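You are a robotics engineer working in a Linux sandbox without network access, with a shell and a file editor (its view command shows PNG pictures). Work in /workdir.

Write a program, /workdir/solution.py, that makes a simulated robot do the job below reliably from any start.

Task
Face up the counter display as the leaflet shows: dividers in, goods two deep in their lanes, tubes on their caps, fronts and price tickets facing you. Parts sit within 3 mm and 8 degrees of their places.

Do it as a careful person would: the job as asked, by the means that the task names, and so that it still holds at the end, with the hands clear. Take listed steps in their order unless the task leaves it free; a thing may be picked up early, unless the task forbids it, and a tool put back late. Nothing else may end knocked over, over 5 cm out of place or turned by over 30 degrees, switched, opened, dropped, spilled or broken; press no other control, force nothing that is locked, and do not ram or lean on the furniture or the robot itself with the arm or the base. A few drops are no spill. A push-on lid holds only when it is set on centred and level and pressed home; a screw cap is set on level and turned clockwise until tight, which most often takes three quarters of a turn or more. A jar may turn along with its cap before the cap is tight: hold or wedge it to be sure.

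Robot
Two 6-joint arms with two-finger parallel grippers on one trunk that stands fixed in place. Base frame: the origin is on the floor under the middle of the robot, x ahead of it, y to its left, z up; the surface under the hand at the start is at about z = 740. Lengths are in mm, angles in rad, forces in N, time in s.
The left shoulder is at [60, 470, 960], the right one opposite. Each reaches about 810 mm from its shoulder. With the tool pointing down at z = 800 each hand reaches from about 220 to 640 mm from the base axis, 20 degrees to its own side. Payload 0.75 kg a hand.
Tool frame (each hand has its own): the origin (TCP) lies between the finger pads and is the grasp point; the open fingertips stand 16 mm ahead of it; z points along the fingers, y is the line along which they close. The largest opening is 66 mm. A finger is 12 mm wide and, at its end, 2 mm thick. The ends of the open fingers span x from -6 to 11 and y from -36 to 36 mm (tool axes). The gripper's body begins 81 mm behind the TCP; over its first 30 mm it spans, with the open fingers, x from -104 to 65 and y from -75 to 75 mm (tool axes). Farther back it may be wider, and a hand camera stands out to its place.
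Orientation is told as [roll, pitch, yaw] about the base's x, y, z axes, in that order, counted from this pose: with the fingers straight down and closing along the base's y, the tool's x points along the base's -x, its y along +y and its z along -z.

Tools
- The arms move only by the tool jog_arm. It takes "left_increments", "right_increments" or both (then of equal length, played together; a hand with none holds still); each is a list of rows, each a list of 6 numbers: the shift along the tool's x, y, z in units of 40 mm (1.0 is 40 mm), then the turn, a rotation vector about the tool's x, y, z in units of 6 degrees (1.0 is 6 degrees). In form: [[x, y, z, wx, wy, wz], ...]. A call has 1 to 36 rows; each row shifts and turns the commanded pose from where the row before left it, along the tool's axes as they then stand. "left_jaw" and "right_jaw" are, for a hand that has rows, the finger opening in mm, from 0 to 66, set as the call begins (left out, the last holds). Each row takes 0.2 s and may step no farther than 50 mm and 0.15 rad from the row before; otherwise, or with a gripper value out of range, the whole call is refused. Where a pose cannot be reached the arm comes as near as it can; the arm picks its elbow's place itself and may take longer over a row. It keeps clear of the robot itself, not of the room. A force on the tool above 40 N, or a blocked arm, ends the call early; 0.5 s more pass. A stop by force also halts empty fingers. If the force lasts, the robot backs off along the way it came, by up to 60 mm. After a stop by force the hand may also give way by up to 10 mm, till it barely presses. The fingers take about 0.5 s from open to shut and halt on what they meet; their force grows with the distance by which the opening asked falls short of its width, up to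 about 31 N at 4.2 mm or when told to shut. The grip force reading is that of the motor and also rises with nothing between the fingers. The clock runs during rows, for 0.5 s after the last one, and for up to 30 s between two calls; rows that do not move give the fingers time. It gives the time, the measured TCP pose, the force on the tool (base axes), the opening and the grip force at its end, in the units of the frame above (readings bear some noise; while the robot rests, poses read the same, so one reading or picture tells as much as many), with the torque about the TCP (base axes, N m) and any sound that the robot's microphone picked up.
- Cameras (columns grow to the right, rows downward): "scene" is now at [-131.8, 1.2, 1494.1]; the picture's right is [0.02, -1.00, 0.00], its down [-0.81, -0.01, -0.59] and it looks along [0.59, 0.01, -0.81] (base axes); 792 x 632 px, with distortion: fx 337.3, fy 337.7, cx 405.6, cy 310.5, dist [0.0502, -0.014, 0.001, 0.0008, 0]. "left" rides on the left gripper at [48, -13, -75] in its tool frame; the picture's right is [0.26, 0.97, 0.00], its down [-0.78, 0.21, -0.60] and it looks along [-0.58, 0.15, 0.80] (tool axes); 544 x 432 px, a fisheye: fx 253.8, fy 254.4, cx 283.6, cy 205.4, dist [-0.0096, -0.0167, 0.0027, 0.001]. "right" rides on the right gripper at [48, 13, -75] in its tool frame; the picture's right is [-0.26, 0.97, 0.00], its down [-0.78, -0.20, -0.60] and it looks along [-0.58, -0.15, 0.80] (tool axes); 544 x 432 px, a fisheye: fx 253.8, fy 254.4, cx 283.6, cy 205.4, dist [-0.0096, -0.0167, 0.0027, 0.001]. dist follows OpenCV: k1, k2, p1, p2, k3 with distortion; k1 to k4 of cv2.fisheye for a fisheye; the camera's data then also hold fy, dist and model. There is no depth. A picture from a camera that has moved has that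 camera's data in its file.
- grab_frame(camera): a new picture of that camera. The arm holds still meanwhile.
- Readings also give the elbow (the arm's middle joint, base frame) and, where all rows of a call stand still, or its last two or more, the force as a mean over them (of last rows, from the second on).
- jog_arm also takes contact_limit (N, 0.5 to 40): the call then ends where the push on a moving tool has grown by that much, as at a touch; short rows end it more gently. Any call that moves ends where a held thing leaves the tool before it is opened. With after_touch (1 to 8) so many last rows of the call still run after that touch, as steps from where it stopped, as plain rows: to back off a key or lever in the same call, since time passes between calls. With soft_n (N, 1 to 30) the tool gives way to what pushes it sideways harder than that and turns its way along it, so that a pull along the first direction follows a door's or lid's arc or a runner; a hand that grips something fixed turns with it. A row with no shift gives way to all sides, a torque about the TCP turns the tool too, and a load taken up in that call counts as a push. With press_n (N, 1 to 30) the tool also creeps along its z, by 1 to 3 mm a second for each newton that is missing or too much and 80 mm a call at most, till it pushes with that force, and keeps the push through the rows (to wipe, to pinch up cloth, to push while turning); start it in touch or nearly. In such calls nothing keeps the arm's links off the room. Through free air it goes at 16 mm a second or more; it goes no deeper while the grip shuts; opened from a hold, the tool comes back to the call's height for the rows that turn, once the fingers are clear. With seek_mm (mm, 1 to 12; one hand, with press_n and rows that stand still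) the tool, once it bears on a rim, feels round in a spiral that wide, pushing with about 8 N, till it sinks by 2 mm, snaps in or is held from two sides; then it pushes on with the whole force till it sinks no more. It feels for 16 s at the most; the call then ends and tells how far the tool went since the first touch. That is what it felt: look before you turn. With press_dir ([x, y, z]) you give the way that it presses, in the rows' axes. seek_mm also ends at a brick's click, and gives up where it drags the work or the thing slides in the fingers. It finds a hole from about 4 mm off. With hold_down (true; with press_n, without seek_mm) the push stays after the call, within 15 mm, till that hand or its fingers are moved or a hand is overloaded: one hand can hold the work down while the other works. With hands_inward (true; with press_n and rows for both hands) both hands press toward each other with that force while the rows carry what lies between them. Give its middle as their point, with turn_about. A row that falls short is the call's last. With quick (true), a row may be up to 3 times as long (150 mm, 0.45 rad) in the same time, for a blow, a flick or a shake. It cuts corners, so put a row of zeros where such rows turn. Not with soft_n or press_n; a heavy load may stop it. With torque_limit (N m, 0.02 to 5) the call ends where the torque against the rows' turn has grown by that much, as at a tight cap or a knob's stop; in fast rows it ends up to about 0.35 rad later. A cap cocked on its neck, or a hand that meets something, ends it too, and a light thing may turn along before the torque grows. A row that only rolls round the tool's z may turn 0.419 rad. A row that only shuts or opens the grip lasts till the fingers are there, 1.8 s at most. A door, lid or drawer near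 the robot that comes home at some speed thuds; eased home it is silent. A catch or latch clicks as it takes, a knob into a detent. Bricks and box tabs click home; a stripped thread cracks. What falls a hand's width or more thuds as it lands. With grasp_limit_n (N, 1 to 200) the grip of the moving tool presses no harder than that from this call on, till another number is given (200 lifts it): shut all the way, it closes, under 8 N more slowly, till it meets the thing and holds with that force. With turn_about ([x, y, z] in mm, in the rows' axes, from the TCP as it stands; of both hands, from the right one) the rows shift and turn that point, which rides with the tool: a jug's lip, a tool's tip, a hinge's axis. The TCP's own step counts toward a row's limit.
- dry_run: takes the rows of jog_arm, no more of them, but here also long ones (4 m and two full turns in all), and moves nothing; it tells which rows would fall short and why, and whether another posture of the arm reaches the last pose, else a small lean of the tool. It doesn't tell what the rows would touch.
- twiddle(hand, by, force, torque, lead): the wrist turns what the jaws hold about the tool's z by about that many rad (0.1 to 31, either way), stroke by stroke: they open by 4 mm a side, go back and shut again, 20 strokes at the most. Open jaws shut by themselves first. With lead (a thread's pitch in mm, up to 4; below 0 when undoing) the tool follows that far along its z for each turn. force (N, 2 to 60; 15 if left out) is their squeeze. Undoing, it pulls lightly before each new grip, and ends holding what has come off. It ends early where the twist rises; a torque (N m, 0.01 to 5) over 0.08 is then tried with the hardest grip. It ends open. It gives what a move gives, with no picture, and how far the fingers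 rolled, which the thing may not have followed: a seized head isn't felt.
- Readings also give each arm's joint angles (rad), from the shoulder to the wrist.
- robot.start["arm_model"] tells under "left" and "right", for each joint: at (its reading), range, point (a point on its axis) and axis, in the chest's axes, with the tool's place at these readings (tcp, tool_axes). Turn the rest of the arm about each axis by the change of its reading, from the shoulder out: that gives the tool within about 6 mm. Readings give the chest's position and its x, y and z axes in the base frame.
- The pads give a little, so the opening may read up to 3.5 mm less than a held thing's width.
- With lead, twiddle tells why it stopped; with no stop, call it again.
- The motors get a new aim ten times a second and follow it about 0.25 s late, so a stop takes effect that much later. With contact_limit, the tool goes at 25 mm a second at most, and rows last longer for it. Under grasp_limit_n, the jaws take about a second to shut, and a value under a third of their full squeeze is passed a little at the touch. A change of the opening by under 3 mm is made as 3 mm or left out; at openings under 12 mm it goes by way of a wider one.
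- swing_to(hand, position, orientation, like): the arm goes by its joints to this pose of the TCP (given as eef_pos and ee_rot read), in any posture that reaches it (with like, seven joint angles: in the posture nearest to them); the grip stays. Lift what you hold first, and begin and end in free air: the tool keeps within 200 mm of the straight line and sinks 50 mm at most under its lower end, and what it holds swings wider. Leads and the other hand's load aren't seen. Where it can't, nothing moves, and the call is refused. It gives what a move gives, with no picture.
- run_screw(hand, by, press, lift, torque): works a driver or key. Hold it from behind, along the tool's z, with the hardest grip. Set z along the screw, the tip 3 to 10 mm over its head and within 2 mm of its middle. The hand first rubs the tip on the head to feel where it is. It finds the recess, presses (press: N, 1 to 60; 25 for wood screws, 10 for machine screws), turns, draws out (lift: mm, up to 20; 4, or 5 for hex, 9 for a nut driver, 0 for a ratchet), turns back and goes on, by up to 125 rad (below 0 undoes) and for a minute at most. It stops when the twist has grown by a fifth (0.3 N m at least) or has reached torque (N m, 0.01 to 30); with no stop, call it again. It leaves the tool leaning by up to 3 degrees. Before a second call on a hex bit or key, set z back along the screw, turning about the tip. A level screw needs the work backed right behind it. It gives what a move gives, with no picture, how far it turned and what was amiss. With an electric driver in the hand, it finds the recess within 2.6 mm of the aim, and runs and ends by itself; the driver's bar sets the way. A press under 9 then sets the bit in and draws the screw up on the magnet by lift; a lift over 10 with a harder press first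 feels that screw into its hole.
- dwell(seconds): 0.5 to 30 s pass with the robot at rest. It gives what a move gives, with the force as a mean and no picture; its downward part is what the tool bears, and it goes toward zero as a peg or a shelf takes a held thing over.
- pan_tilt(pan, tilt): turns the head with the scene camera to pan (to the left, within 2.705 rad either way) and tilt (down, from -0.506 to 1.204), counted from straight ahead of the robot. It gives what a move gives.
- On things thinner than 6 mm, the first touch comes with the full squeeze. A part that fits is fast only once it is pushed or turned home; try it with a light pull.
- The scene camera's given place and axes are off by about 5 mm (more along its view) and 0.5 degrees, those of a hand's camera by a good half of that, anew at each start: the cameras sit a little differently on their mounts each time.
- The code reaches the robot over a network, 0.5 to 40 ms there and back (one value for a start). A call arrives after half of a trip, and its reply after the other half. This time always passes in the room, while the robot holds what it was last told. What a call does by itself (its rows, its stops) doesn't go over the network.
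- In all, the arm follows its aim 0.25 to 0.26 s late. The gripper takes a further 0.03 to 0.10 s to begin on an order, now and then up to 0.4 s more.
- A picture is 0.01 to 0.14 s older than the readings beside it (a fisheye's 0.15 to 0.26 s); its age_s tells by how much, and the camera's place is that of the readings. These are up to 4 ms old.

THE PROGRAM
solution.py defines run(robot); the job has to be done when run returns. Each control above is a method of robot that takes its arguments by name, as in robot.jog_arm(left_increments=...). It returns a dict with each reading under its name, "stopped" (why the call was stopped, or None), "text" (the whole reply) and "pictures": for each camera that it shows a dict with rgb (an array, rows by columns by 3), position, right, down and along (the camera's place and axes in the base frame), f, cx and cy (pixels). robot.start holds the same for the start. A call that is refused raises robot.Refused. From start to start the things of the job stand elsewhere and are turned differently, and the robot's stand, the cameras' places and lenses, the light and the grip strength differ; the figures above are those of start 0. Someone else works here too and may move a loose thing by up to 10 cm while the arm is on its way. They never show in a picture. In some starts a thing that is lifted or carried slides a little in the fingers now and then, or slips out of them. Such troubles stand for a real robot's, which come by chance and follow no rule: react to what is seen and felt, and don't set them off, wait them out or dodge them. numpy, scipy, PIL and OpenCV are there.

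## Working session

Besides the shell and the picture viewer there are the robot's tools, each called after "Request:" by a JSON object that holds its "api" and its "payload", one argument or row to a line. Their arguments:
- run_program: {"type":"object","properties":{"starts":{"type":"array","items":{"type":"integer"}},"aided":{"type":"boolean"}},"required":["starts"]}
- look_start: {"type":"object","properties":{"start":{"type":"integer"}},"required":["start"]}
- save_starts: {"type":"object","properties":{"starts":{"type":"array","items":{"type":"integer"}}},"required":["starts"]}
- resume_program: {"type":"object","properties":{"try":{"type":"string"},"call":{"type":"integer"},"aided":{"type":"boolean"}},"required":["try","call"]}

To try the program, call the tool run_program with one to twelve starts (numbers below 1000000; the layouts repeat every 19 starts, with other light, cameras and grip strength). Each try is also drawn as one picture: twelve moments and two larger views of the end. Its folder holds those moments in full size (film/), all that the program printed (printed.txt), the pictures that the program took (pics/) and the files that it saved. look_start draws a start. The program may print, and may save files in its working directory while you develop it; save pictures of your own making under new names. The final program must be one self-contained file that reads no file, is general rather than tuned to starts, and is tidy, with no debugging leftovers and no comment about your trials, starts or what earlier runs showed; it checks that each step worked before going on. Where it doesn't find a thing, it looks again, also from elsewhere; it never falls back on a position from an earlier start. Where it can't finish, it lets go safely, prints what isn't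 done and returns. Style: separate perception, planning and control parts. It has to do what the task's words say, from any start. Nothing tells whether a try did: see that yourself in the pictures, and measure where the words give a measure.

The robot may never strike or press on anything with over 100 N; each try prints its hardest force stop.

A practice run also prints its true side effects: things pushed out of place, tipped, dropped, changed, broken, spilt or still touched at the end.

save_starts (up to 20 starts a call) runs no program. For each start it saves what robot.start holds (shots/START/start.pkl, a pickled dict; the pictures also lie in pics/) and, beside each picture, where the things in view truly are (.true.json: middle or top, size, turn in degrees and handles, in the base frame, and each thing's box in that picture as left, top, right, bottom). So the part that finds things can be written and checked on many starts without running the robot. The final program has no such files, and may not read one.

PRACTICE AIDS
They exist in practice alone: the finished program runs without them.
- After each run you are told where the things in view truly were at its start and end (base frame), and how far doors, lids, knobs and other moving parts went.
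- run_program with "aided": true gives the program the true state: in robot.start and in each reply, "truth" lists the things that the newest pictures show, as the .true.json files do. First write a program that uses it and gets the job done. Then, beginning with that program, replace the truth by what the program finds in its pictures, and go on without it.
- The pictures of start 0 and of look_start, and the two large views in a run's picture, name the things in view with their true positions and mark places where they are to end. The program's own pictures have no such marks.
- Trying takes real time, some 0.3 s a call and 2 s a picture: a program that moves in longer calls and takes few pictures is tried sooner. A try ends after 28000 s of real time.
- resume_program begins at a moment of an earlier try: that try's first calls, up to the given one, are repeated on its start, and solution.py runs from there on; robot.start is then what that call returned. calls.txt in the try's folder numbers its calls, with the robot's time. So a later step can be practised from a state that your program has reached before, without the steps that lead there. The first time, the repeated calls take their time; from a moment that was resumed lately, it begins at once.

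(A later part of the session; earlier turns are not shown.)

```bash
cd /workdir; ls; ls src dev; wc -l src/*.py dev/*.py; cat src/a_geometry.py src/b_models.py
```

```text
dev
pics
runs
shots
solution.py
src
start0
v
dev:
an3.py
an4.py
an5.py
ba.py
ba0.py
ba_b.py
ba_d.py
ba_f.py
ba_t.py
bx.sh
chk.py
cmds.py
dba.py
e1.py
e2.py
e3.py
e4.py
e5.py
err1.pkl
err1.py
err2.py
fake.py
intr.py
lag.py
lag2.py
lib.py
log.pkl
mdl.py
plan.npy
plan2.npy
plate.py
q.py
rec.py
rect_hand.py
spy.py
t1.py
t2.py
truth.py
tubes.pkl
unwrap.py
xlib.py

src:
a_geometry.py
b_models.py
b_things.py
c_vision.py
d_belief.py
e_paths.py
f_plans.py
g_arm.py
h_skills.py
   246 src/a_geometry.py
   126 src/b_models.py
   226 src/b_things.py
   246 src/c_vision.py
   194 src/d_belief.py
    91 src/e_paths.py
   176 src/f_plans.py
   143 src/g_arm.py
   116 src/h_skills.py
    10 dev/an3.py
     9 dev/an4.py
     7 dev/an5.py
    28 dev/ba.py
    36 dev/ba0.py
    32 dev/ba_b.py
    15 dev/ba_d.py
    15 dev/ba_f.py
    19 dev/ba_t.py
    17 dev/chk.py
    22 dev/cmds.py
    36 dev/dba.py
    17 dev/e1.py
    26 dev/e2.py
    35 dev/e3.py
    64 dev/e4.py
    22 dev/e5.py
    35 dev/err1.py
    42 dev/err2.py
    29 dev/fake.py
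    35 dev/intr.py
    17 dev/lag.py
    23 dev/lag2.py
    60 dev/lib.py
   109 dev/mdl.py
    12 dev/plate.py
     1 dev/q.py
    22 dev/rec.py
    15 dev/rect_hand.py
    34 dev/spy.py
     9 dev/t1.py
    23 dev/t2.py
    15 dev/truth.py
    18 dev/unwrap.py
   143 dev/xlib.py
  2616 total
"""Face up the counter display: dividers, back row, front row, price tickets.

Parts of this file: geometry, models, perception, planning, control, the job.
Lengths are in mm, angles in rad; poses are 4 x 4 matrices in the base frame.
"""
import itertools
from dataclasses import dataclass, field
from functools import cached_property, lru_cache, partial

import cv2
import numpy as np
from scipy.sparse.csgraph import dijkstra
from scipy.spatial import ConvexHull
from scipy.spatial.transform import Rotation

# ======================================================================
# Geometry
# ======================================================================

DEG = np.pi / 180
UP = np.array([0.0, 0.0, 1.0])
TOOL_DOWN = np.diag([-1.0, 1.0, -1.0])


def pose(rotation=None, position=(0, 0, 0)):
    rotation = np.eye(3) if rotation is None else rotation
    out = np.zeros(np.broadcast_shapes(np.shape(rotation)[:-2], np.shape(position)[:-1]) + (4, 4))
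    out[..., :3, :3], out[..., :3, 3], out[..., 3, 3] = rotation, position, 1
    return out


def inverse(t):
    back = np.swapaxes(t[..., :3, :3], -1, -2)
    return pose(back, -(back @ t[..., :3, 3:])[..., 0])


def transform(t, points):
    """Points moved by a pose; a stack of poses gives a stack of point lists."""
    shift = t[:3, 3] if t.ndim == 2 else t[..., None, :3, 3]
    return np.asarray(points, float) @ np.swapaxes(t[..., :3, :3], -1, -2) + shift


def shifted(t, offset):
    return pose(t[..., :3, :3], t[..., :3, 3] + offset)


def unit(v):
    v = np.asarray(v, float)
    return v / (np.linalg.norm(v, axis=-1, keepdims=True) + 1e-12)


def turn(vector):
    return cv2.Rodrigues(np.array(vector, float))[0]


def turn_vector(rotation):
    return Rotation.from_matrix(rotation).as_rotvec()


def turn_about(axis, angle):
    i, j = (axis + 1) % 3, (axis + 2) % 3
    out = np.zeros(np.shape(angle) + (3, 3))
    out[..., axis, axis] = 1
    out[..., i, i] = out[..., j, j] = np.cos(angle)
    out[..., j, i] = np.sin(angle)
    out[..., i, j] = -out[..., j, i]
    return out


turn_x, turn_y, turn_z = (partial(turn_about, axis) for axis in range(3))


def nudged(t, step, pivot=None):
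    """The pose shifted by step[:3] and turned by step[3:] about a pivot, all in base axes."""
    pivot = t[:3, 3] if pivot is None else pivot
    rotation = turn(step[3:])
    return pose(rotation @ t[:3, :3], pivot + rotation @ (t[:3, 3] - pivot) + step[:3])


def difference(a, b):
    """The step that nudges pose b onto pose a."""
    return np.r_[a[:3, 3] - b[:3, 3], turn_vector(a[:3, :3] @ b[:3, :3].T)]


def between(a, b, count):
    """Poses along the straight way from a to b, without a itself."""
    step = difference(b, a)
    return np.array([nudged(a, step * k / count) for k in range(1, count + 1)])


def standing(x, y, z, yaw=0.0):
    return pose(turn_z(yaw), np.stack(np.broadcast_arrays(x, y, z), -1))


def yaw_of(t):
    return np.arctan2(t[..., 1, 0] - t[..., 0, 1], t[..., 0, 0] + t[..., 1, 1])


def tilt_of(t):
    return np.arccos(np.clip(t[..., 2, 2], -1, 1))


def wrap(angle, period=2 * np.pi):
    return (angle + period / 2) % period - period / 2


def corners(xs, ys, zs):
    return np.array(list(itertools.product(xs, ys, zs)), float)


class Solid:
    """A convex piece of a model: its corners, face planes, edges and colour."""

    def __init__(self, points, colour=(0, 0, 0), tracked=True):
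        self.points = np.asarray(points, float)
        self.colour = colour
        self.tracked = tracked
        hull = ConvexHull(self.points)
        self.planes = np.unique(np.round(hull.equations, 6), axis=0)
        face, slot = np.nonzero(hull.neighbors > np.arange(len(hull.simplices))[:, None])
        sides = np.stack([hull.equations[face], hull.equations[hull.neighbors[face, slot]]], 1)
        bend = np.sum(sides[:, 0, :3] * sides[:, 1, :3], 1)
        real = bend < 1 - 1e-8
        self.edges = hull.simplices[face[:, None], (slot[:, None] + [1, 2]) % 3][real]
        self.sides = sides[real]
        self.sharp = bend[real] < 0.75

    def outline(self, eye):
        """The edges that bound or crease the solid as seen from a point."""
        facing = self.sides[..., :3] @ eye + self.sides[..., 3] > 0
        return self.edges[(facing[:, 0] != facing[:, 1]) | (self.sharp & facing[:, 0])]

    def surface(self, spacing):
        """Points on the corners, edges and faces, about so far apart."""
        found = [self.points]
        for a, b in self.points[self.edges]:
            found.append(np.linspace(a, b, int(np.linalg.norm(b - a) / spacing) + 2))
        for a, b, c in self.points[ConvexHull(self.points).simplices]:
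            count = int(2 * max(np.linalg.norm(b - a), np.linalg.norm(c - a)) / spacing) + 1
            u, v = np.mgrid[:count + 1, :count + 1].reshape(2, -1, 1) / count
            found.append((a + u * (b - a) + v * (c - a))[(u + v)[:, 0] <= 1])
        found = np.vstack(found)
        _, first = np.unique(np.floor(found / spacing), axis=0, return_index=True)
        return np.vstack([self.points, found[first[first >= len(self.points)]]])


def block(xs, ys, zs, *looks):
    return Solid(corners(xs, ys, zs), *looks)


class Shape:
    """A rigid model: convex solids, outlines printed on them, and a plainer hull for clearance tests."""

    def __init__(self, solids, hull=None, marks=()):
        self.solids = solids
        self.marks = np.concatenate([np.stack([m[:-1], m[1:]], 1) for m in marks] + [np.zeros((0, 2, 3))])
        self.hull = Shape(hull) if hull else self
        self.planes = np.vstack([s.planes for s in solids])
        self.starts = np.cumsum([0] + [len(s.planes) for s in solids[:-1]])
        self.points = np.vstack([s.points for s in solids])
        self.centre = (self.points.min(0) + self.points.max(0)) / 2
        self.radius = np.linalg.norm(self.points - self.centre, axis=1).max()

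    def distance(self, points):
        """A lower bound of each point's distance from the shape; negative inside."""
        heights = self.planes[:, :3] @ points.reshape(-1, 3).T + self.planes[:, 3:]
        each = [heights[start:start + len(s.planes)].max(0) for s, start in zip(self.solids, self.starts)]
        return np.min(each, 0).reshape(points.shape[:-1])

    def cast(self, eye, rays):
        """Depth, colour and normal where unit rays from a point first meet the shape."""
        count = len(rays)
        depth, colour, normal = np.full(count, np.inf), np.zeros((count, 3)), np.zeros((count, 3))
        offset = self.centre - eye
        near = np.flatnonzero(offset @ offset - (rays @ offset) ** 2 < self.radius ** 2)
        if not len(near):
            return depth, colour, normal
        slope = (self.planes[:, :3] @ rays[near].T + 1e-9).astype(np.float32)
        height = (self.planes[:, :3] @ eye + self.planes[:, 3]).astype(np.float32)
        reach = -height[:, None] / slope
        entering = np.where(slope < 0, reach, -np.inf)
        leaving = np.where(slope > 0, reach, np.inf)
        for solid, start in zip(self.solids, self.starts):
            rows = slice(start, start + len(solid.planes))
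            entry = entering[rows].max(0)
            hit = (entry > 0) & (entry < leaving[rows].min(0)) & (entry < depth[near])
            if hit.any():
                index = near[hit]
                depth[index] = entry[hit]
                normal[index] = solid.planes[entering[rows][:, hit].argmax(0), :3]
                colour[index] = (solid.colour(eye + rays[index] * depth[index, None])
                                 if callable(solid.colour) else solid.colour)
        return depth, colour, normal


class Cloud:
    """Surface points in small clusters, for quick clearance tests."""

    def __init__(self, points, size=24):
        waiting, clusters = [points], []
        while waiting:
            part = waiting.pop()
            if len(part) <= size:
                clusters.append(np.resize(part, (size, 3)))
            else:
                part = part[np.argsort(part[:, np.ptp(part, axis=0).argmax()])]
                waiting += np.split(part, [size * max(1, round(len(part) / size / 2))])
        self.points = np.array(clusters)
        self.centres = (self.points.min(1) + self.points.max(1)) / 2
        self.radii = np.linalg.norm(self.points - self.centres[:, None], axis=2).max(1)

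    def clearance(self, poses, bodies, limit):
        """How far the cloud is from the nearest body at each pose, up to a limit."""
        centres, least = transform(poses, self.centres), np.full(len(poses), float(limit))
        for body in bodies:
            shape, back = body.shape.hull, inverse(body.pose)
            offset = centres - transform(body.pose, shape.centre)
            at, cluster = np.nonzero(np.sum(offset ** 2, -1) < (shape.radius + self.radii + limit) ** 2)
            near = shape.distance(transform(back, centres[at, cluster])) < self.radii[cluster] + limit
            at, cluster = at[near], cluster[near]
            if len(at):
                np.minimum.at(least, at, shape.distance(transform(back @ poses[at], self.points[cluster])).min(1))
        return least


@dataclass(eq=False)
class Body:
    """A shape at a pose, which is counted from the body that carries it, if one does."""
    shape: Shape
    local: np.ndarray
    carrier: "Body" = None

    @property
    def pose(self):
        return self.local if self.carrier is None else self.carrier.pose @ self.local

    @property
    def centre(self):
        return transform(self.pose, self.shape.centre)

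    def nudge(self, step):
        self.local = nudged(self.local, step)

    def hand_over(self, carrier):
        self.local = self.pose if carrier is None else inverse(carrier.pose) @ self.pose
        self.carrier = carrier


# ======================================================================
# Models: the robot
# ======================================================================

TABLE_Z = 740.0
IMAGE_CIRCLE = 274
WALL_COLOUR = np.array([150.0, 152.0, 148.0])
TABLE_COLOUR = (205, 195, 178)
BLACK = (45, 45, 45)
WIDE_OPEN = 66.0
SIDES = {"left": -1.0, "right": 1.0}


def finger_solids(gap):
    tip = [(7.9, 0, 16), (-1.8, 0, 16), (7.9, 1.9, 16), (-1.8, 1.9, 16),
           (19.6, 5.5, -39.5), (19.7, 23.9, -39.5), (-26.9, 6.6, -57), (-26.9, 24, -57)]
    knuckle = [(x, y, z) for y in (6.5, 27) for x, z in
               [(19, -37), (27, -41), (31, -49), (30, -56), (24, -62), (-22, -60), (-22, -52)]]
    carriage = corners((-22.5, 22), (7, 27), (-73, -57))
    return [Solid((np.array(points) + [0, gap / 2, 0]) * [1, side, 1], BLACK, points is tip)
            for side in (1, -1) for points in (tip, knuckle, carriage)]


@lru_cache(None)
def hand_shape(gap):
    """What a hand's own camera sees of it, in the tool frame."""
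    return Shape(finger_solids(gap) + [block((-16, 16), (-75, 75), (-99, -72), BLACK, False)])


@lru_cache(None)
def hand_cloud(hand, gap):
    """The whole gripper with its camera and bracket, in the tool frame."""
    rail = np.vstack([corners((-17, 17), (-76, 76), (-99, -73)), corners((-36, 32), (-25, 25), (-101, -82))])
    bracket = [(x, y, z) for y in (-24, 24) for x, z in [(-95, -91), (-113, -122), (-80, -139), (-35, -110), (-35, -132)]]
    camera = corners((30, 66), SIDES[hand] * np.array([1, 25]), (-94, -71))
    body = [Solid(rail), Solid(bracket), Solid(camera), block((-36, 22), (-20, 20), (-147, -99))]
    fingers = [solid.surface(4 if solid.tracked else 9) for solid in finger_solids(gap)]
    return Cloud(np.vstack(fingers + [solid.surface(11) for solid in body]))


ROBOT_BASE = Body(Shape([block((-300, 188), (-620, 620), (600, 838)), block((-220, -40), (-90, 90), (838, 1600))]
                        + [block((-40, 135), (y - 75, y + 75), (838, 1000)) for y in (-470, 470)]), pose())

UPPER_ARM, FOREARM, WRIST_TO_TOOL = 305.9, 300.0, 199.7
ELBOW_BEND = np.arctan2(60, 300)
JOINT_LOW = np.array([-2.0, -1.6, ELBOW_BEND + 0.22, -2.95, -1.73, -2.95])
JOINT_HIGH = np.array([2.0, 1.12, 2.85, 2.95, 1.9, 2.95])
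JOINT_WEIGHT = np.array([1.5, 1.5, 1.0, 0.4, 0.6, 0.35])
ARM_RADII = np.array([45, 45, 45, 45, 38, 36, 36, 38, 42, 42, 42, 36])


class Kinematics:
    """One arm's geometry. Every method takes single joint vectors or stacks of them."""

    def __init__(self, hand):
        self.hand, self.side = hand, SIDES[hand]
        self.shoulder = np.array([60.0, -470.0 * self.side, 960.0])

    def links(self, q):
        """The elbow, the wrist, the tool pose and the six joint axes."""
        q = np.asarray(q, float)
        waist = turn_z(self.side * q[..., 0])
        elbow = self.shoulder + (waist @ turn_y(q[..., 1] + ELBOW_BEND))[..., 2] * UPPER_ARM
        forearm = waist @ turn_y(q[..., 1] + q[..., 2]) @ turn_z(self.side * q[..., 3])
        wrist = elbow + forearm[..., 2] * FOREARM
        tool = forearm @ turn_y(q[..., 4]) @ turn_z(self.side * q[..., 5])
        axes = np.stack([self.side * waist[..., 2], waist[..., 1], waist[..., 1],
                         self.side * forearm[..., 2], forearm[..., 1], self.side * tool[..., 2]], -2)
        return elbow, wrist, pose(tool, wrist + tool[..., 2] * WRIST_TO_TOOL), axes

    def tool(self, q):
        return self.links(q)[2]

    def jacobian(self, q, point=None):
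        """Shift of a point on the tool, and turn of the tool, for each joint (6 x 6)."""
        elbow, wrist, tool, axes = self.links(q)
        origins = np.array([self.shoulder, self.shoulder, elbow, wrist, wrist, wrist])
        return np.vstack([np.cross(axes, (tool[:3, 3] if point is None else point) - origins).T, axes.T])

    def torques(self, q, payload=0.0):
        """What the arm's weight and a payload in kg put on each joint, in N m."""
        elbow, wrist, tool, _ = self.links(q)
        masses = [(0.8, 0.3 * self.shoulder + 0.7 * elbow, 2), (0.74, 0.43 * elbow + 0.57 * wrist, 3),
                  (0.96, wrist + 85 * tool[:3, 2], 6), (payload, tool[:3, 3], 6)]
        return sum(-9.81e-3 * kg * self.jacobian(q, at)[2] * (np.arange(6) < joints) for kg, at, joints in masses)

    def solve(self, poses):
        """Joint angles for tool poses, one set for each way of bending the wrist; NaN beyond reach."""
        reach = poses[..., :3, 3] - poses[..., :3, 2] * WRIST_TO_TOOL - self.shoulder
        cosine = (np.sum(reach ** 2, -1) - UPPER_ARM ** 2 - FOREARM ** 2) / (2 * UPPER_ARM * FOREARM)
        bend = np.arccos(np.clip(cosine, -1, 1))
        azimuth = np.arctan2(reach[..., 1], reach[..., 0])
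        lean = (np.arctan2(np.hypot(reach[..., 0], reach[..., 1]), reach[..., 2])
                - np.arctan2(FOREARM * np.sin(bend), UPPER_ARM + FOREARM * np.cos(bend)))
        w = np.swapaxes(turn_z(azimuth) @ turn_y(lean + bend), -1, -2) @ poses[..., :3, :3]
        q = np.stack([np.stack([self.side * azimuth, lean - ELBOW_BEND, bend + ELBOW_BEND,
                                self.side * np.arctan2(way * w[..., 1, 2], way * w[..., 0, 2]),
                                way * np.arccos(np.clip(w[..., 2, 2], -1, 1)),
                                self.side * np.arctan2(way * w[..., 2, 1], -way * w[..., 2, 0])], -1)
                      for way in (1, -1)], -2)
        return np.where(np.abs(cosine)[..., None, None] < 1, q, np.nan)

    @staticmethod
    def slack(q):
        """The distance from the nearest joint limit; negative if beyond it or out of reach."""
        return np.nan_to_num(np.minimum(q - JOINT_LOW, JOINT_HIGH - q).min(-1), nan=-1.0)

    def track(self, poses, q):
        """Joint angles along a row of poses, going on from q; None if the arm cannot follow."""
        path = []
        for options in self.solve(np.asarray(poses)):
            jump = np.abs(options - q).max(1)
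            if not np.min(jump) < 0.7 or self.slack(options[np.argmin(jump)]) < 0:
                return None
            q = options[np.argmin(jump)]
            path.append(q)

    def line(self, q, goal, step=8.0):
        """Joint angles along the straight way of the tool from posture q to a goal pose."""
        start = self.tool(q)
        way = difference(goal, start)
        count = 1 + int(max(np.linalg.norm(way[:3]), 200 * np.linalg.norm(way[3:])) / step)
        return self.track(between(start, goal, count), q)
```

```bash
cd /workdir; cat src/b_things.py src/c_vision.py
```

```text
# ======================================================================
# Models: the display and the things that go into it
# ======================================================================
# The display's frame lies on the table under the middle of the ticket rack, x toward the back.
# A thing's frame lies in the middle of its foot, and its front faces -x.

DECK_Z, GROOVE_Z, SLOT_Z = 30.0, 20.0, 18.0
RACK_TOP, RACK_Z = 16.0, 4.0
SLOT_X, GROOVE_X, FRONT_ROW_X, BACK_ROW_X = 82.0, 167.0, 137.5, 194.4
LANE_Y = (120.0, 40.0, -40.0, -120.0)
GROOVE_Y = (80.0, 0.0, -80.0)
RACK_Y = (127.5, 42.5, -42.5, -127.5)
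TABLE_X, TABLE_Y = (-128.0, 620.0), (-650.0, 650.0)


def slotted(xs, half_width, zs, colour, slot_xs, slot_ys, half_length):
    """A plate with a row of slots through it."""
    cuts = sorted([-half_width, half_width] + [y + s * half_length for y in slot_ys for s in (-1, 1)])
    return ([block(ends, (-half_width, half_width), zs, colour) for ends in zip(xs, slot_xs)]
            + [block(slot_xs, ys, zs, colour) for ys in zip(cuts[::2], cuts[1::2])])


def display_shape():
    deck, wall, rack, width = (200, 206, 218), (175, 182, 198), (120, 127, 140), (-166.6, 166.6)
    solids = slotted((107, 228.6), 166.6, (0, 29.8), deck, (110.2, 224.1), GROOVE_Y, 9.4)
    solids += slotted((72.5, 107), 166.6, (0, 29.8), deck, (78.3, 85.6), LANE_Y, 36.6)
    solids += slotted((-13.9, 13.9), 171.5, (0, 15.9), rack, (-4.2, 4.2), RACK_Y, 37.5)
    solids += [block((109, 226), (-100, 100), (0, 19.6), (165, 168, 176)),
               block((76, 88), (-160, 160), (0, SLOT_Z), (140, 142, 150), False),
               block((-12.2, 12.2), (-194.2, 194.2), (0, 1.5), rack)]
    walls = [block((228.6, 233.6), width, (0, 99.4), wall), block((106, 108.8), width, (29.8, 45.4), (180, 212, 225))]
    walls += [block((108.8, 228.6), (163 * side, 166.6 * side), (29.8, 74.4), wall) for side in (-1, 1)]
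    for y, ink in zip(LANE_Y, [(330, 160, 85), (75, 100, 230), (285, 288, 285), (90, 190, 110)]):
        solids += [block((228.4, 228.6), (y - 37.1, y + 37.1), (74.6, 94.8), ink),
                   block((72.3, 72.5), (y - 37.1, y + 37.1), (4.8, 24.8), 0.8 * np.array(ink))]
    hull = [block((72.5, 233.6), width, (0, DECK_Z)), block((-14, 14), (-172, 172), (0, RACK_TOP)),
            block((-13, 13), (-195, 195), (0, 3)), block((165, 191), (-190, 190), (0, 3))]
    return Shape(solids + walls, hull + walls)


DISPLAY = display_shape()
TABLE = Shape([block(TABLE_X, TABLE_Y, (-40, 0), TABLE_COLOUR, False)])


def rectangle(half_width, low, high):
    return np.array([(-half_width, low), (half_width, low), (half_width, high), (-half_width, high)], float)


def ellipse(half_width, low, high, count=32):
    angle = np.arange(count) * 2 * np.pi / count
    return np.c_[half_width * np.cos(angle), (low + high) / 2 + (high - low) / 2 * np.sin(angle)]


def lotus(half_width, low, high):
    half = np.array([(0, 0.04), (0.4, 0), (0.7, 0.08), (0.9, 0.27), (1, 0.52), (0.68, 0.55), (0.62, 0.86), (0.24, 0.78)])
    return np.vstack([half, [(0, 1)], half[:0:-1] * [-1, 1]]) * [half_width, high - low] + [0, low]


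def painter(colour, front, back):
    """A colour function from a ground colour and each face's prints, as (outline in y and z, ink)."""
    sheets = np.full((2, 840, 320, 3), colour, np.float32)
    for sheet, prints in zip(sheets, (front, back)):
        for outline, ink in prints:
            cv2.fillPoly(sheet, [np.rint((outline + [40, 0]) * 4).astype(np.int32)], tuple(map(float, ink)))

    def paint(points):
        column, row = np.clip(np.rint((points[:, 1:] + [40, 0]) * 4), 0, [319, 839]).astype(int).T
        return sheets[(points[:, 0] > 0).astype(int), row, column]
    return paint


def printed_line(outline, depth):
    """A closed outline in y and z laid on the surface x = depth(y, z)."""
    ends = zip(outline, np.roll(outline, -1, 0))
    flat = np.vstack([np.linspace(a, b, 2 + int(np.linalg.norm(b - a) / 6))[:-1] for a, b in ends] + [outline[:1]])
    return np.c_[np.broadcast_to(depth(*flat.T), len(flat)), flat]


def tube_section(z, width, height):
    """Half the width and half the thickness of a tube at a height."""
    rise = np.clip((z - 24) / (height - 31), 0, 1)
    return 22 + (width / 2 - 22) * rise ** 1.08, 22 - 21 * rise ** 1.85


def tube_shape(width, height, colour, cap, accent, label):
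    def rings(levels, count):
        angle = np.arange(count) * 2 * np.pi / count
        wide, thick = tube_section(np.array(levels)[:, None], width, height)
        return np.stack(np.broadcast_arrays(thick * np.cos(angle), wide * np.sin(angle), np.c_[levels]), -1).reshape(-1, 3)

    def depth(y, z):
        wide, thick = tube_section(z, width, height)
        return thick * np.sqrt(np.maximum(1 - (y / wide) ** 2, 0))

    def up(*parts):
        return 24 + (height - 24) * np.array(parts)

    band = (rectangle(40, 0, *up(0.098)), accent)
    oval, leaf = ellipse(0.345 * width, *up(0.276, 0.746)), lotus(0.106 * (height - 24), *up(0.752, 0.885))
    panel, code = rectangle(width / 3, *up(0.115, 0.905)), rectangle(14, *up(0.15, 0.25))
    paint = painter(colour, [band, (ellipse(0.345 * width + 0.6, *up(0.272, 0.75)), accent), (oval, label), (leaf, accent)],
                    [band, (panel, label), (code, (170, 170, 170))])
    crimp = corners((-1.2, 1.2), (-width / 2, width / 2), (height - 7, height))
    solids = [Solid(np.vstack([rings([0.0], 24) * [0.97, 0.97, 1], rings([2.0, 24.0], 24)]), cap),
              Solid(rings(np.linspace(24, height - 7, 8), 24), paint),
              Solid(np.vstack([crimp, corners((-1.2, 1.2), (-20, 20), (height - 40,))]), colour)]
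    hull = Solid(np.vstack([rings(np.r_[0, up(0.2, 0.5, 0.75)], 12) * [1.04, 1.01, 1], crimp]))
    marks = [printed_line(outline, lambda y, z: -depth(y, z)) for outline in (oval, leaf)]
    marks += [printed_line(outline, depth) for outline in (panel, code)]
    return Shape(solids, [hull], marks)


def box_shape():
    leaf, code = lotus(18.5, 68, 93), rectangle(18, 14, 35)
    paint = painter((100, 168, 106), [(leaf, (185, 225, 175))], [(code, (175, 175, 165))])
    marks = [printed_line(leaf, lambda y, z: -22), printed_line(code, lambda y, z: 22)]
    return Shape([block((-22, 22), (-25, 25), (0, 135), paint)], marks=marks)


def divider_shape():
    blade = [(end * (43.5 + 11.5 * np.cos(a)), y, 43.5 + 11.5 * np.sin(a))
             for end in (1, -1) for a in np.linspace(0, np.pi / 2, 5) for y in (-1.9, 1.9)]
    colour = (60, 60, 58)
    return Shape([block((-55, 55), (-7.9, 7.9), (0, 10), colour),
                  Solid(np.vstack([blade, corners((-55, 55), (-1.9, 1.9), (4,))]), colour)])


def ticket_shape(colour):
    screen = rectangle(29, 16, 44)
    return Shape([block((-2.5, 2.5), (-35, 35), (0, 52), painter(colour, [(screen, (225, 222, 195))], []))],
                 marks=[printed_line(screen, lambda y, z: -2.5)])


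@dataclass
class Grasp:
    """A tool pose in a thing's frame, with the finger gap around the thing and on it."""
    pose: np.ndarray
    gap: float
    width: float
    cost: float


def grasps_at(point, azimuths, tilts, gap, width, cost=0.0):
    """Grasps with the fingers closing level; the tool leans toward an azimuth, camera uppermost."""
    return [Grasp(pose(turn_z(a * DEG) @ turn_y(-t * DEG) @ turn_x(np.pi), point), gap, width,
                  cost + (t < 0) * 0.4 + abs(wrap(a, 90)) / 15)
            for a in azimuths for t in tilts]


def tube_grasps(width, height):
    across = 2 * tube_section(92, width, height)[0]
    return (grasps_at((0, 0, 92), (0, 180, 12, -12, 168, 192), (56, 62, 68, 75, 82), WIDE_OPEN, across)
            + grasps_at((0, 0, height + 1), (90, -90), (-25, -12, 0, 12, 25), 28, 3, 0.2)
            + grasps_at((0, 0, height - 6), (90, -90), (38, 50, 62, 74, 86), 28, 3, 0.6))


def box_grasps():
    tilts = (-25, -12, 0, 12, 25, 38, 50, 62, 74, 86)
    return (grasps_at((0, 0, 116), (0, 180), tilts, WIDE_OPEN, 50) + grasps_at((0, 0, 116), (90, -90), tilts, 62, 44, 0.2))


def divider_grasps():
    return [g for x in (0, -25, 25) for g in grasps_at((x, 0, 47), (0, 180), (-20, 0, 15, 30, 42, 54), 28, 3.8, abs(x) / 40)]


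def ticket_grasps():
    return [g for y in (0, -18, 18) for g in grasps_at((0, y, 50), (90, -90), (-20, 0, 15, 30, 42, 54, 66), 22, 5, abs(y) / 30)]


@dataclass(eq=False)
class Kind:
    """A sort of thing: its looks, how to take it, its mass in kg and the turn after which it looks the same."""
    name: str
    shape: Shape
    grasps: list
    mass: float
    period: float = 2 * np.pi

    @cached_property
    def cloud(self):
        return Cloud(np.vstack([solid.surface(7) for solid in self.shape.hull.solids]))

    @cached_property
    def tools(self):
        return np.array([grasp.pose for grasp in self.grasps])


def tube(name, width, height, mass, *colours):
    return Kind(f"{name} tube", tube_shape(width, height, *colours), tube_grasps(width, height), mass)


DIVIDER = Kind("lane divider", divider_shape(), divider_grasps(), 0.03, np.pi)
GOODS = (tube("orange", 67, 190, 0.1, (330, 155, 55), (100, 120, 95), (95, 125, 98), (310, 295, 260)),
         tube("navy", 70, 200, 0.1, (65, 82, 135), (190, 135, 110), (240, 175, 150), (280, 277, 268)),
         tube("white", 66, 170, 0.1, (270, 274, 258), (120, 93, 72), (122, 175, 110), (240, 260, 222)),
         Kind("green serum box", box_shape(), box_grasps(), 0.1))
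TICKETS = tuple(Kind(f"{name} price ticket", ticket_shape(colour), ticket_grasps(), 0.02) for name, colour in
                [("orange", (290, 140, 65)), ("blue", (60, 80, 190)), ("white", (250, 250, 240)), ("green", (85, 160, 95))])


@dataclass(eq=False)
class Place:
    """Where a kind of thing belongs, in which step, from how high it is lowered there and how deep it sinks."""
    name: str
    kind: Kind
    local: np.ndarray
    step: int
    lift: float
    depth: float = 0.0


PLACES = ([Place(f"groove {n}", DIVIDER, standing(GROOVE_X, y, GROOVE_Z), 1, 38, DECK_Z - GROOVE_Z) for n, y in enumerate(GROOVE_Y, 1)]
          + [Place(f"{row} of lane {n}", kind, standing(x, y, DECK_Z), step, 56)
             for row, x, step in (("back", BACK_ROW_X, 2), ("front", FRONT_ROW_X, 3))
             for n, (kind, y) in enumerate(zip(GOODS, LANE_Y), 1)]
          + [Place(f"slot {n}", kind, standing(SLOT_X, y, SLOT_Z), 4, 30, DECK_Z - SLOT_Z) for n, (kind, y) in enumerate(zip(TICKETS, LANE_Y), 1)])


@dataclass(eq=False)
class Thing(Body):
    """One of the things of the job; place is set once it has been put there."""
    kind: Kind = None
    place: Place = None
    missing: bool = False


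# ======================================================================
# Perception: cameras and edge tracking
# ======================================================================

MODEL_ERROR = 0.4
OPPONENT = np.array([[1 / 3, 1 / 3, 1 / 3], [1.0, -1.0, 0.0], [0.6, 0.6, -1.2]], np.float32)


class View:
    """A picture with its lens and the pose of its camera."""

    def __init__(self, picture):
        self.rgb = picture["rgb"].astype(np.float32)
        self.fisheye = picture["model"] == "fisheye"
        self.focal = np.array([picture["f"], picture["fy"]])
        self.middle = np.array([picture["cx"], picture["cy"]])
        self.dist = np.array(picture["dist"], float)
        u, _, vt = np.linalg.svd(np.c_[picture["right"], picture["down"], picture["along"]])
        self.pose = pose(u @ vt, picture["position"])
        self.gain = np.ones(3)

    def distort(self, xy):
        k, r2 = self.dist, np.sum(xy * xy, -1, keepdims=True)
        if self.fisheye:
            return xy * (1 + r2 * (k[0] + r2 * (k[1] + r2 * (k[2] + r2 * k[3]))))
        r2 = np.minimum(r2, 3.0)
        cross = 2 * xy[..., :1] * xy[..., 1:]
        return (xy * (1 + r2 * (k[0] + r2 * (k[1] + r2 * k[4])))
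                + cross * k[[2, 3]] + (r2 + 2 * xy * xy) * k[[3, 2]])

    def pixels(self, points, camera=None):
        camera = self.pose if camera is None else camera
        local = (np.asarray(points, float) - camera[:3, 3]) @ camera[:3, :3]
        if self.fisheye:
            r = np.linalg.norm(local[..., :2], axis=-1, keepdims=True) + 1e-9
            xy = local[..., :2] / r * np.arctan2(r, local[..., 2:])
        else:
            xy = local[..., :2] / np.maximum(local[..., 2:], 1.0)
        return self.distort(xy) * self.focal + self.middle

    def rays(self, pixels):
        seen = (np.asarray(pixels, float) - self.middle) / self.focal
        xy = seen.copy()
        for _ in range(6):
            xy += seen - self.distort(xy)
        if self.fisheye:
            r = np.linalg.norm(xy, axis=-1, keepdims=True) + 1e-9
            local = np.concatenate([xy / r * np.sin(r), np.cos(r)], -1)
        else:
            local = unit(np.concatenate([xy, np.ones_like(xy[..., :1])], -1))
        return local @ self.pose[:3, :3].T

    def on_level(self, pixels, z):
        rays, eye = self.rays(pixels), self.pose[:3, 3]
        return eye + rays * ((z - eye[2]) / np.minimum(rays[..., 2], -1e-3))[..., None]

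    def shows(self, pixels, margin=4):
        size = np.array(self.rgb.shape[1::-1]) - 1
        inside = np.all((pixels > margin) & (pixels < size - margin), -1)
        if self.fisheye:
            inside &= np.linalg.norm(pixels - self.middle, axis=-1) < IMAGE_CIRCLE - margin
        return inside

    def sample(self, pixels):
        """Balanced colours at any array of pixel positions."""
        flat = np.asarray(pixels, np.float32).reshape(len(pixels), -1, 2)
        parts = [cv2.remap(self.rgb, flat[i:i + 30000], None, cv2.INTER_LINEAR, borderMode=cv2.BORDER_REPLICATE)
                 for i in range(0, len(flat), 30000)]
        return np.concatenate(parts).reshape(np.shape(pixels)[:-1] + (3,)) * self.gain.astype(np.float32)

    def grid(self, step):
        rows, columns = np.mgrid[step // 2:self.rgb.shape[0]:step, step // 2:self.rgb.shape[1]:step]
        return np.stack([columns, rows], -1).astype(float)


def render(view, bodies, pixels):
    """Depth, expected colour and body index (-1 for none) at a list of pixels."""
    rays, eye = view.rays(pixels), view.pose[:3, 3]
    depth, colour = np.full(len(rays), np.inf), np.tile(WALL_COLOUR, (len(rays), 1))
    owner = np.full(len(rays), -1)
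    for index, body in enumerate(bodies):
        rotation = body.pose[:3, :3]
        found, paint, normal = body.shape.cast((eye - body.pose[:3, 3]) @ rotation, rays @ rotation)
        nearer = found < depth
        light = 0.6 + 0.4 * np.clip(normal[nearer] @ rotation[2], -0.5, 1)
        depth[nearer], colour[nearer], owner[nearer] = found[nearer], paint[nearer] * light[:, None], index
    return depth, colour, owner


def balance(view, bodies):
    """Set the view's colour gains so that its light surfaces look as the models say."""
    pixels = view.grid(16).reshape(-1, 2)
    pixels = pixels[view.shows(pixels)]
    _, expected, owner = render(view, bodies, pixels)
    view.gain = np.ones(3)
    seen = view.sample(pixels) + 1
    light = (owner >= 0) & (expected.min(1) > 150) & (seen.min(1) > 50)
    if light.sum() > 8:
        view.gain = np.median(expected[light] / seen[light], 0)


@dataclass
class Edges:
    """Points on a body's visible edges, with the colour step expected across each."""
    body: Body
    points: np.ndarray
    pixels: np.ndarray
    normals: np.ndarray
    steps: np.ndarray
    noise: np.ndarray
    found: np.ndarray = None
    weight: np.ndarray = None


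def expected_edges(view, body, bodies, spacing=5.0):
    """Sample the edges of one body that the view should show among all the bodies."""
    eye = transform(inverse(body.pose), view.pose[:3, 3])
    ends = np.vstack([body.shape.marks] + [s.points[s.outline(eye)] for s in body.shape.solids if s.tracked])
    length = np.linalg.norm(np.diff(view.pixels(transform(body.pose, ends)), axis=1)[:, 0], axis=1)
    count = np.diff(np.floor(np.cumsum(np.r_[0, np.minimum(length, 700)]) / spacing)).astype(int)
    edge = np.repeat(np.arange(len(ends)), count)
    part = (np.arange(len(edge)) - np.repeat(np.cumsum(count) - count, count) + 0.5) / count[edge]
    run = ends[edge, 1] - ends[edge, 0]
    points = ends[edge, 0] + run * part[:, None]
    pixels = view.pixels(transform(body.pose, points))
    along = unit(view.pixels(transform(body.pose, points + 0.1 * unit(run))) - pixels)
    normals = along[:, ::-1] * [-1, 1]
    index = np.flatnonzero(view.shows(pixels, 6))
    probes = pixels[index] + np.array([-1.2, 1.2, -0.05, 0.05])[:, None, None] * normals[index]
    depth, colour, _ = render(view, bodies, probes.reshape(-1, 2))
    depth, colour = depth.reshape(4, -1), colour.reshape(4, -1, 3) @ OPPONENT.T
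    distance = np.linalg.norm(points[index] - eye, axis=1)
    steps = colour[1] - colour[0]
    crisp = (np.linalg.norm(colour[3] - colour[2], axis=1) > 8) | (edge[index] < len(body.shape.marks))
    good = (crisp & (depth[2:].max(0) > distance - 0.8) & (depth[:2].min(0) > distance - 25)
            & (np.linalg.norm(steps, axis=1) > 10))
    index = index[good]
    noise = np.hypot(1.0, MODEL_ERROR * view.focal[0] / distance[good])
    return Edges(body, points[index], pixels[index], normals[index], steps[good], noise)


def edge_response(view, edges, reach):
    """Offsets across the edges, and at each the strength of a colour step of the expected kind."""
    offsets = np.arange(-int(2 * reach) - 3, int(2 * reach) + 4) / 2
    across = edges.pixels[:, None] + offsets[:, None] * edges.normals[:, None]
    along = edges.normals[:, None, ::-1] * [1, -1]
    profile = sum(view.sample(across + t * along) for t in (-2, -1, 0, 1, 2)) @ OPPONENT.T / 5
    step = profile[:, 4:] - profile[:, :-4]
    wanted = np.broadcast_to(edges.steps[:, None], step.shape).copy()
    unsure = np.abs(edges.steps[:, 0]) < 0.5 * np.linalg.norm(edges.steps[:, 1:], axis=1) + 30
    wanted[unsure, :, 0] = np.sign(step[unsure, :, 0]) * np.maximum(np.abs(wanted[unsure, :, 0]), 20)
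    return offsets[2:-2], np.maximum(np.sum(step * unit(wanted), -1), 0)


def match_edges(view, edges, reach):
    """Find for each edge point the likeliest colour step within its reach."""
    if not len(edges.points):
        edges.found, edges.weight = edges.pixels, np.zeros(0)
        return
    offsets, strength = edge_response(view, edges, reach.max())
    inner = strength[:, 1:-1]
    enough = 0.35 * np.linalg.norm(edges.steps, axis=1, keepdims=True) + 6
    peak = (inner >= strength[:, :-2]) & (inner > strength[:, 2:])
    far = np.abs(offsets[1:-1]) / reach[:, None]
    merit = peak * (far <= 1) * np.tanh(inner / enough) * np.exp(-0.5 * far ** 2)
    best, rows = merit.argmax(1) + 1, np.arange(len(merit))
    before, top, after = (strength[rows, best + k] for k in (-1, 0, 1))
    fine = np.clip(0.25 * (after - before) / (2 * top - before - after + 1e-6), -0.25, 0.25)
    edges.found = edges.pixels + (offsets[best] + fine)[:, None] * edges.normals
    edges.weight = (merit.max(1) > 0) * np.clip((top - 4) / enough[:, 0], 0, 1)


def best_shift(view, edge_sets, reach):
    """The shift in the picture that lays the expected edges best on real ones."""
    shifts = np.stack(np.meshgrid(*[np.arange(-reach, reach + 1, 2.0)] * 2), -1).reshape(-1, 2)
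    smooth = cv2.GaussianBlur(view.rgb * view.gain.astype(np.float32), (0, 0), 1.5) @ OPPONENT.T
    slopes = np.dstack([cv2.Sobel(smooth, -1, 1, 0), cv2.Sobel(smooth, -1, 0, 1)]) / 2
    pixels, normals, steps = (np.vstack([getattr(e, k) for e in edge_sets]) for k in ("pixels", "normals", "steps"))
    if not len(pixels):
        return np.zeros(2)
    keep = slice(None, None, 1 + len(pixels) // 300)
    pixels, normals, steps = pixels[keep], normals[keep], steps[keep]
    at = np.clip(np.rint(pixels[:, None] + shifts), 0, np.array(view.rgb.shape[1::-1]) - 1).astype(int)
    filters = (normals[:, :, None] * unit(steps)[:, None, :]).reshape(-1, 6).astype(np.float32)
    strength = np.einsum("nsk,nk->ns", slopes[at[..., 1], at[..., 0]], filters)
    size = np.linalg.norm(steps, axis=1, keepdims=True)
    merit = (np.clip(strength / (0.4 * size + 10), -0.3, 1) * np.minimum(size, 60)).sum(0)
    return shifts[np.argmax(merit * (1 - 0.15 * np.sum(shifts ** 2, 1) / reach ** 2))]


@dataclass
class Fit:
    """What an alignment found: its unknowns, their covariance and how well each body fits."""
    x: np.ndarray
    covariance: np.ndarray
    support: dict
    count: dict


def align(sightings, place, covariance, search=0, doubts=(2.0, 1.0, 0.5, 0.2, 0.0)):
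    """Fit unknowns x, of mean zero and the given covariance, so that the models' edges lie on the pictures'.

    sightings: (view, bodies to track, all bodies in that view) for each picture.
    place(x) sets the poses of the views and bodies. Each round looks for edges within so many standard
    deviations as its doubt says. With search, a shift of up to so many pixels is sought first.
    """
    prior, probe = np.linalg.inv(covariance), 1e-3 * np.sqrt(np.diag(covariance))
    x = np.zeros(len(prior))

    def across(values):
        place(values)
        return np.concatenate([np.sum(view.pixels(transform(e.body.pose, e.points)) * e.normals, 1) for view, e in sets])

    for doubt in ((None,) if search else ()) + tuple(doubts):
        place(x)
        sets = [(view, expected_edges(view, body, bodies)) for view, tracked, bodies in sightings for body in tracked]
        ends = np.cumsum([len(e.points) for _, e in sets])[:-1]
        here = across(x)
        slopes = np.stack([(across(x + p * d) - here) / p for p, d in zip(probe, np.eye(len(x)))], 1)
        noise = np.concatenate([e.noise for _, e in sets])
        if doubt is None:
            reach = np.full(len(noise), 10.0)
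            for view, _, _ in sightings:
                own = [e for v, e in sets if v is view]
                shift = best_shift(view, own, search)
                for edges in own:
                    edges.found, edges.weight = edges.pixels + shift, np.ones(len(edges.pixels))
        else:
            reach = 2 * noise + doubt * np.minimum(np.sqrt(np.sum(slopes @ covariance * slopes, 1)), 12)
            for (view, edges), part in zip(sets, np.split(reach, ends)):
                match_edges(view, edges, part)
        weight = np.concatenate([e.weight for _, e in sets])
        error = here - np.concatenate([np.sum(e.found * e.normals, 1) for _, e in sets])
        for width in (0.8, 0.6, 0.45, 0.35, 0.3):
            trust = weight / (1 + (error / (width * reach)) ** 2) ** 2 / (0.6 * reach) ** 2
            information = slopes.T @ (slopes * trust[:, None]) + prior
            step = -np.linalg.solve(information, slopes.T @ (trust * error) + prior @ x)
            x, error = x + step, error + slopes @ step
    place(x)
    support, count = {}, {}
    for (_, edges), good in zip(sets, np.split(weight * (np.abs(error) < 1.2 * noise), ends)):
        support[edges.body] = support.get(edges.body, 0) + good.sum()
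        count[edges.body] = count.get(edges.body, 0) + len(good)
    return Fit(x, np.linalg.inv(information), {b: support[b] / max(count[b], 1) for b in count}, count)
```

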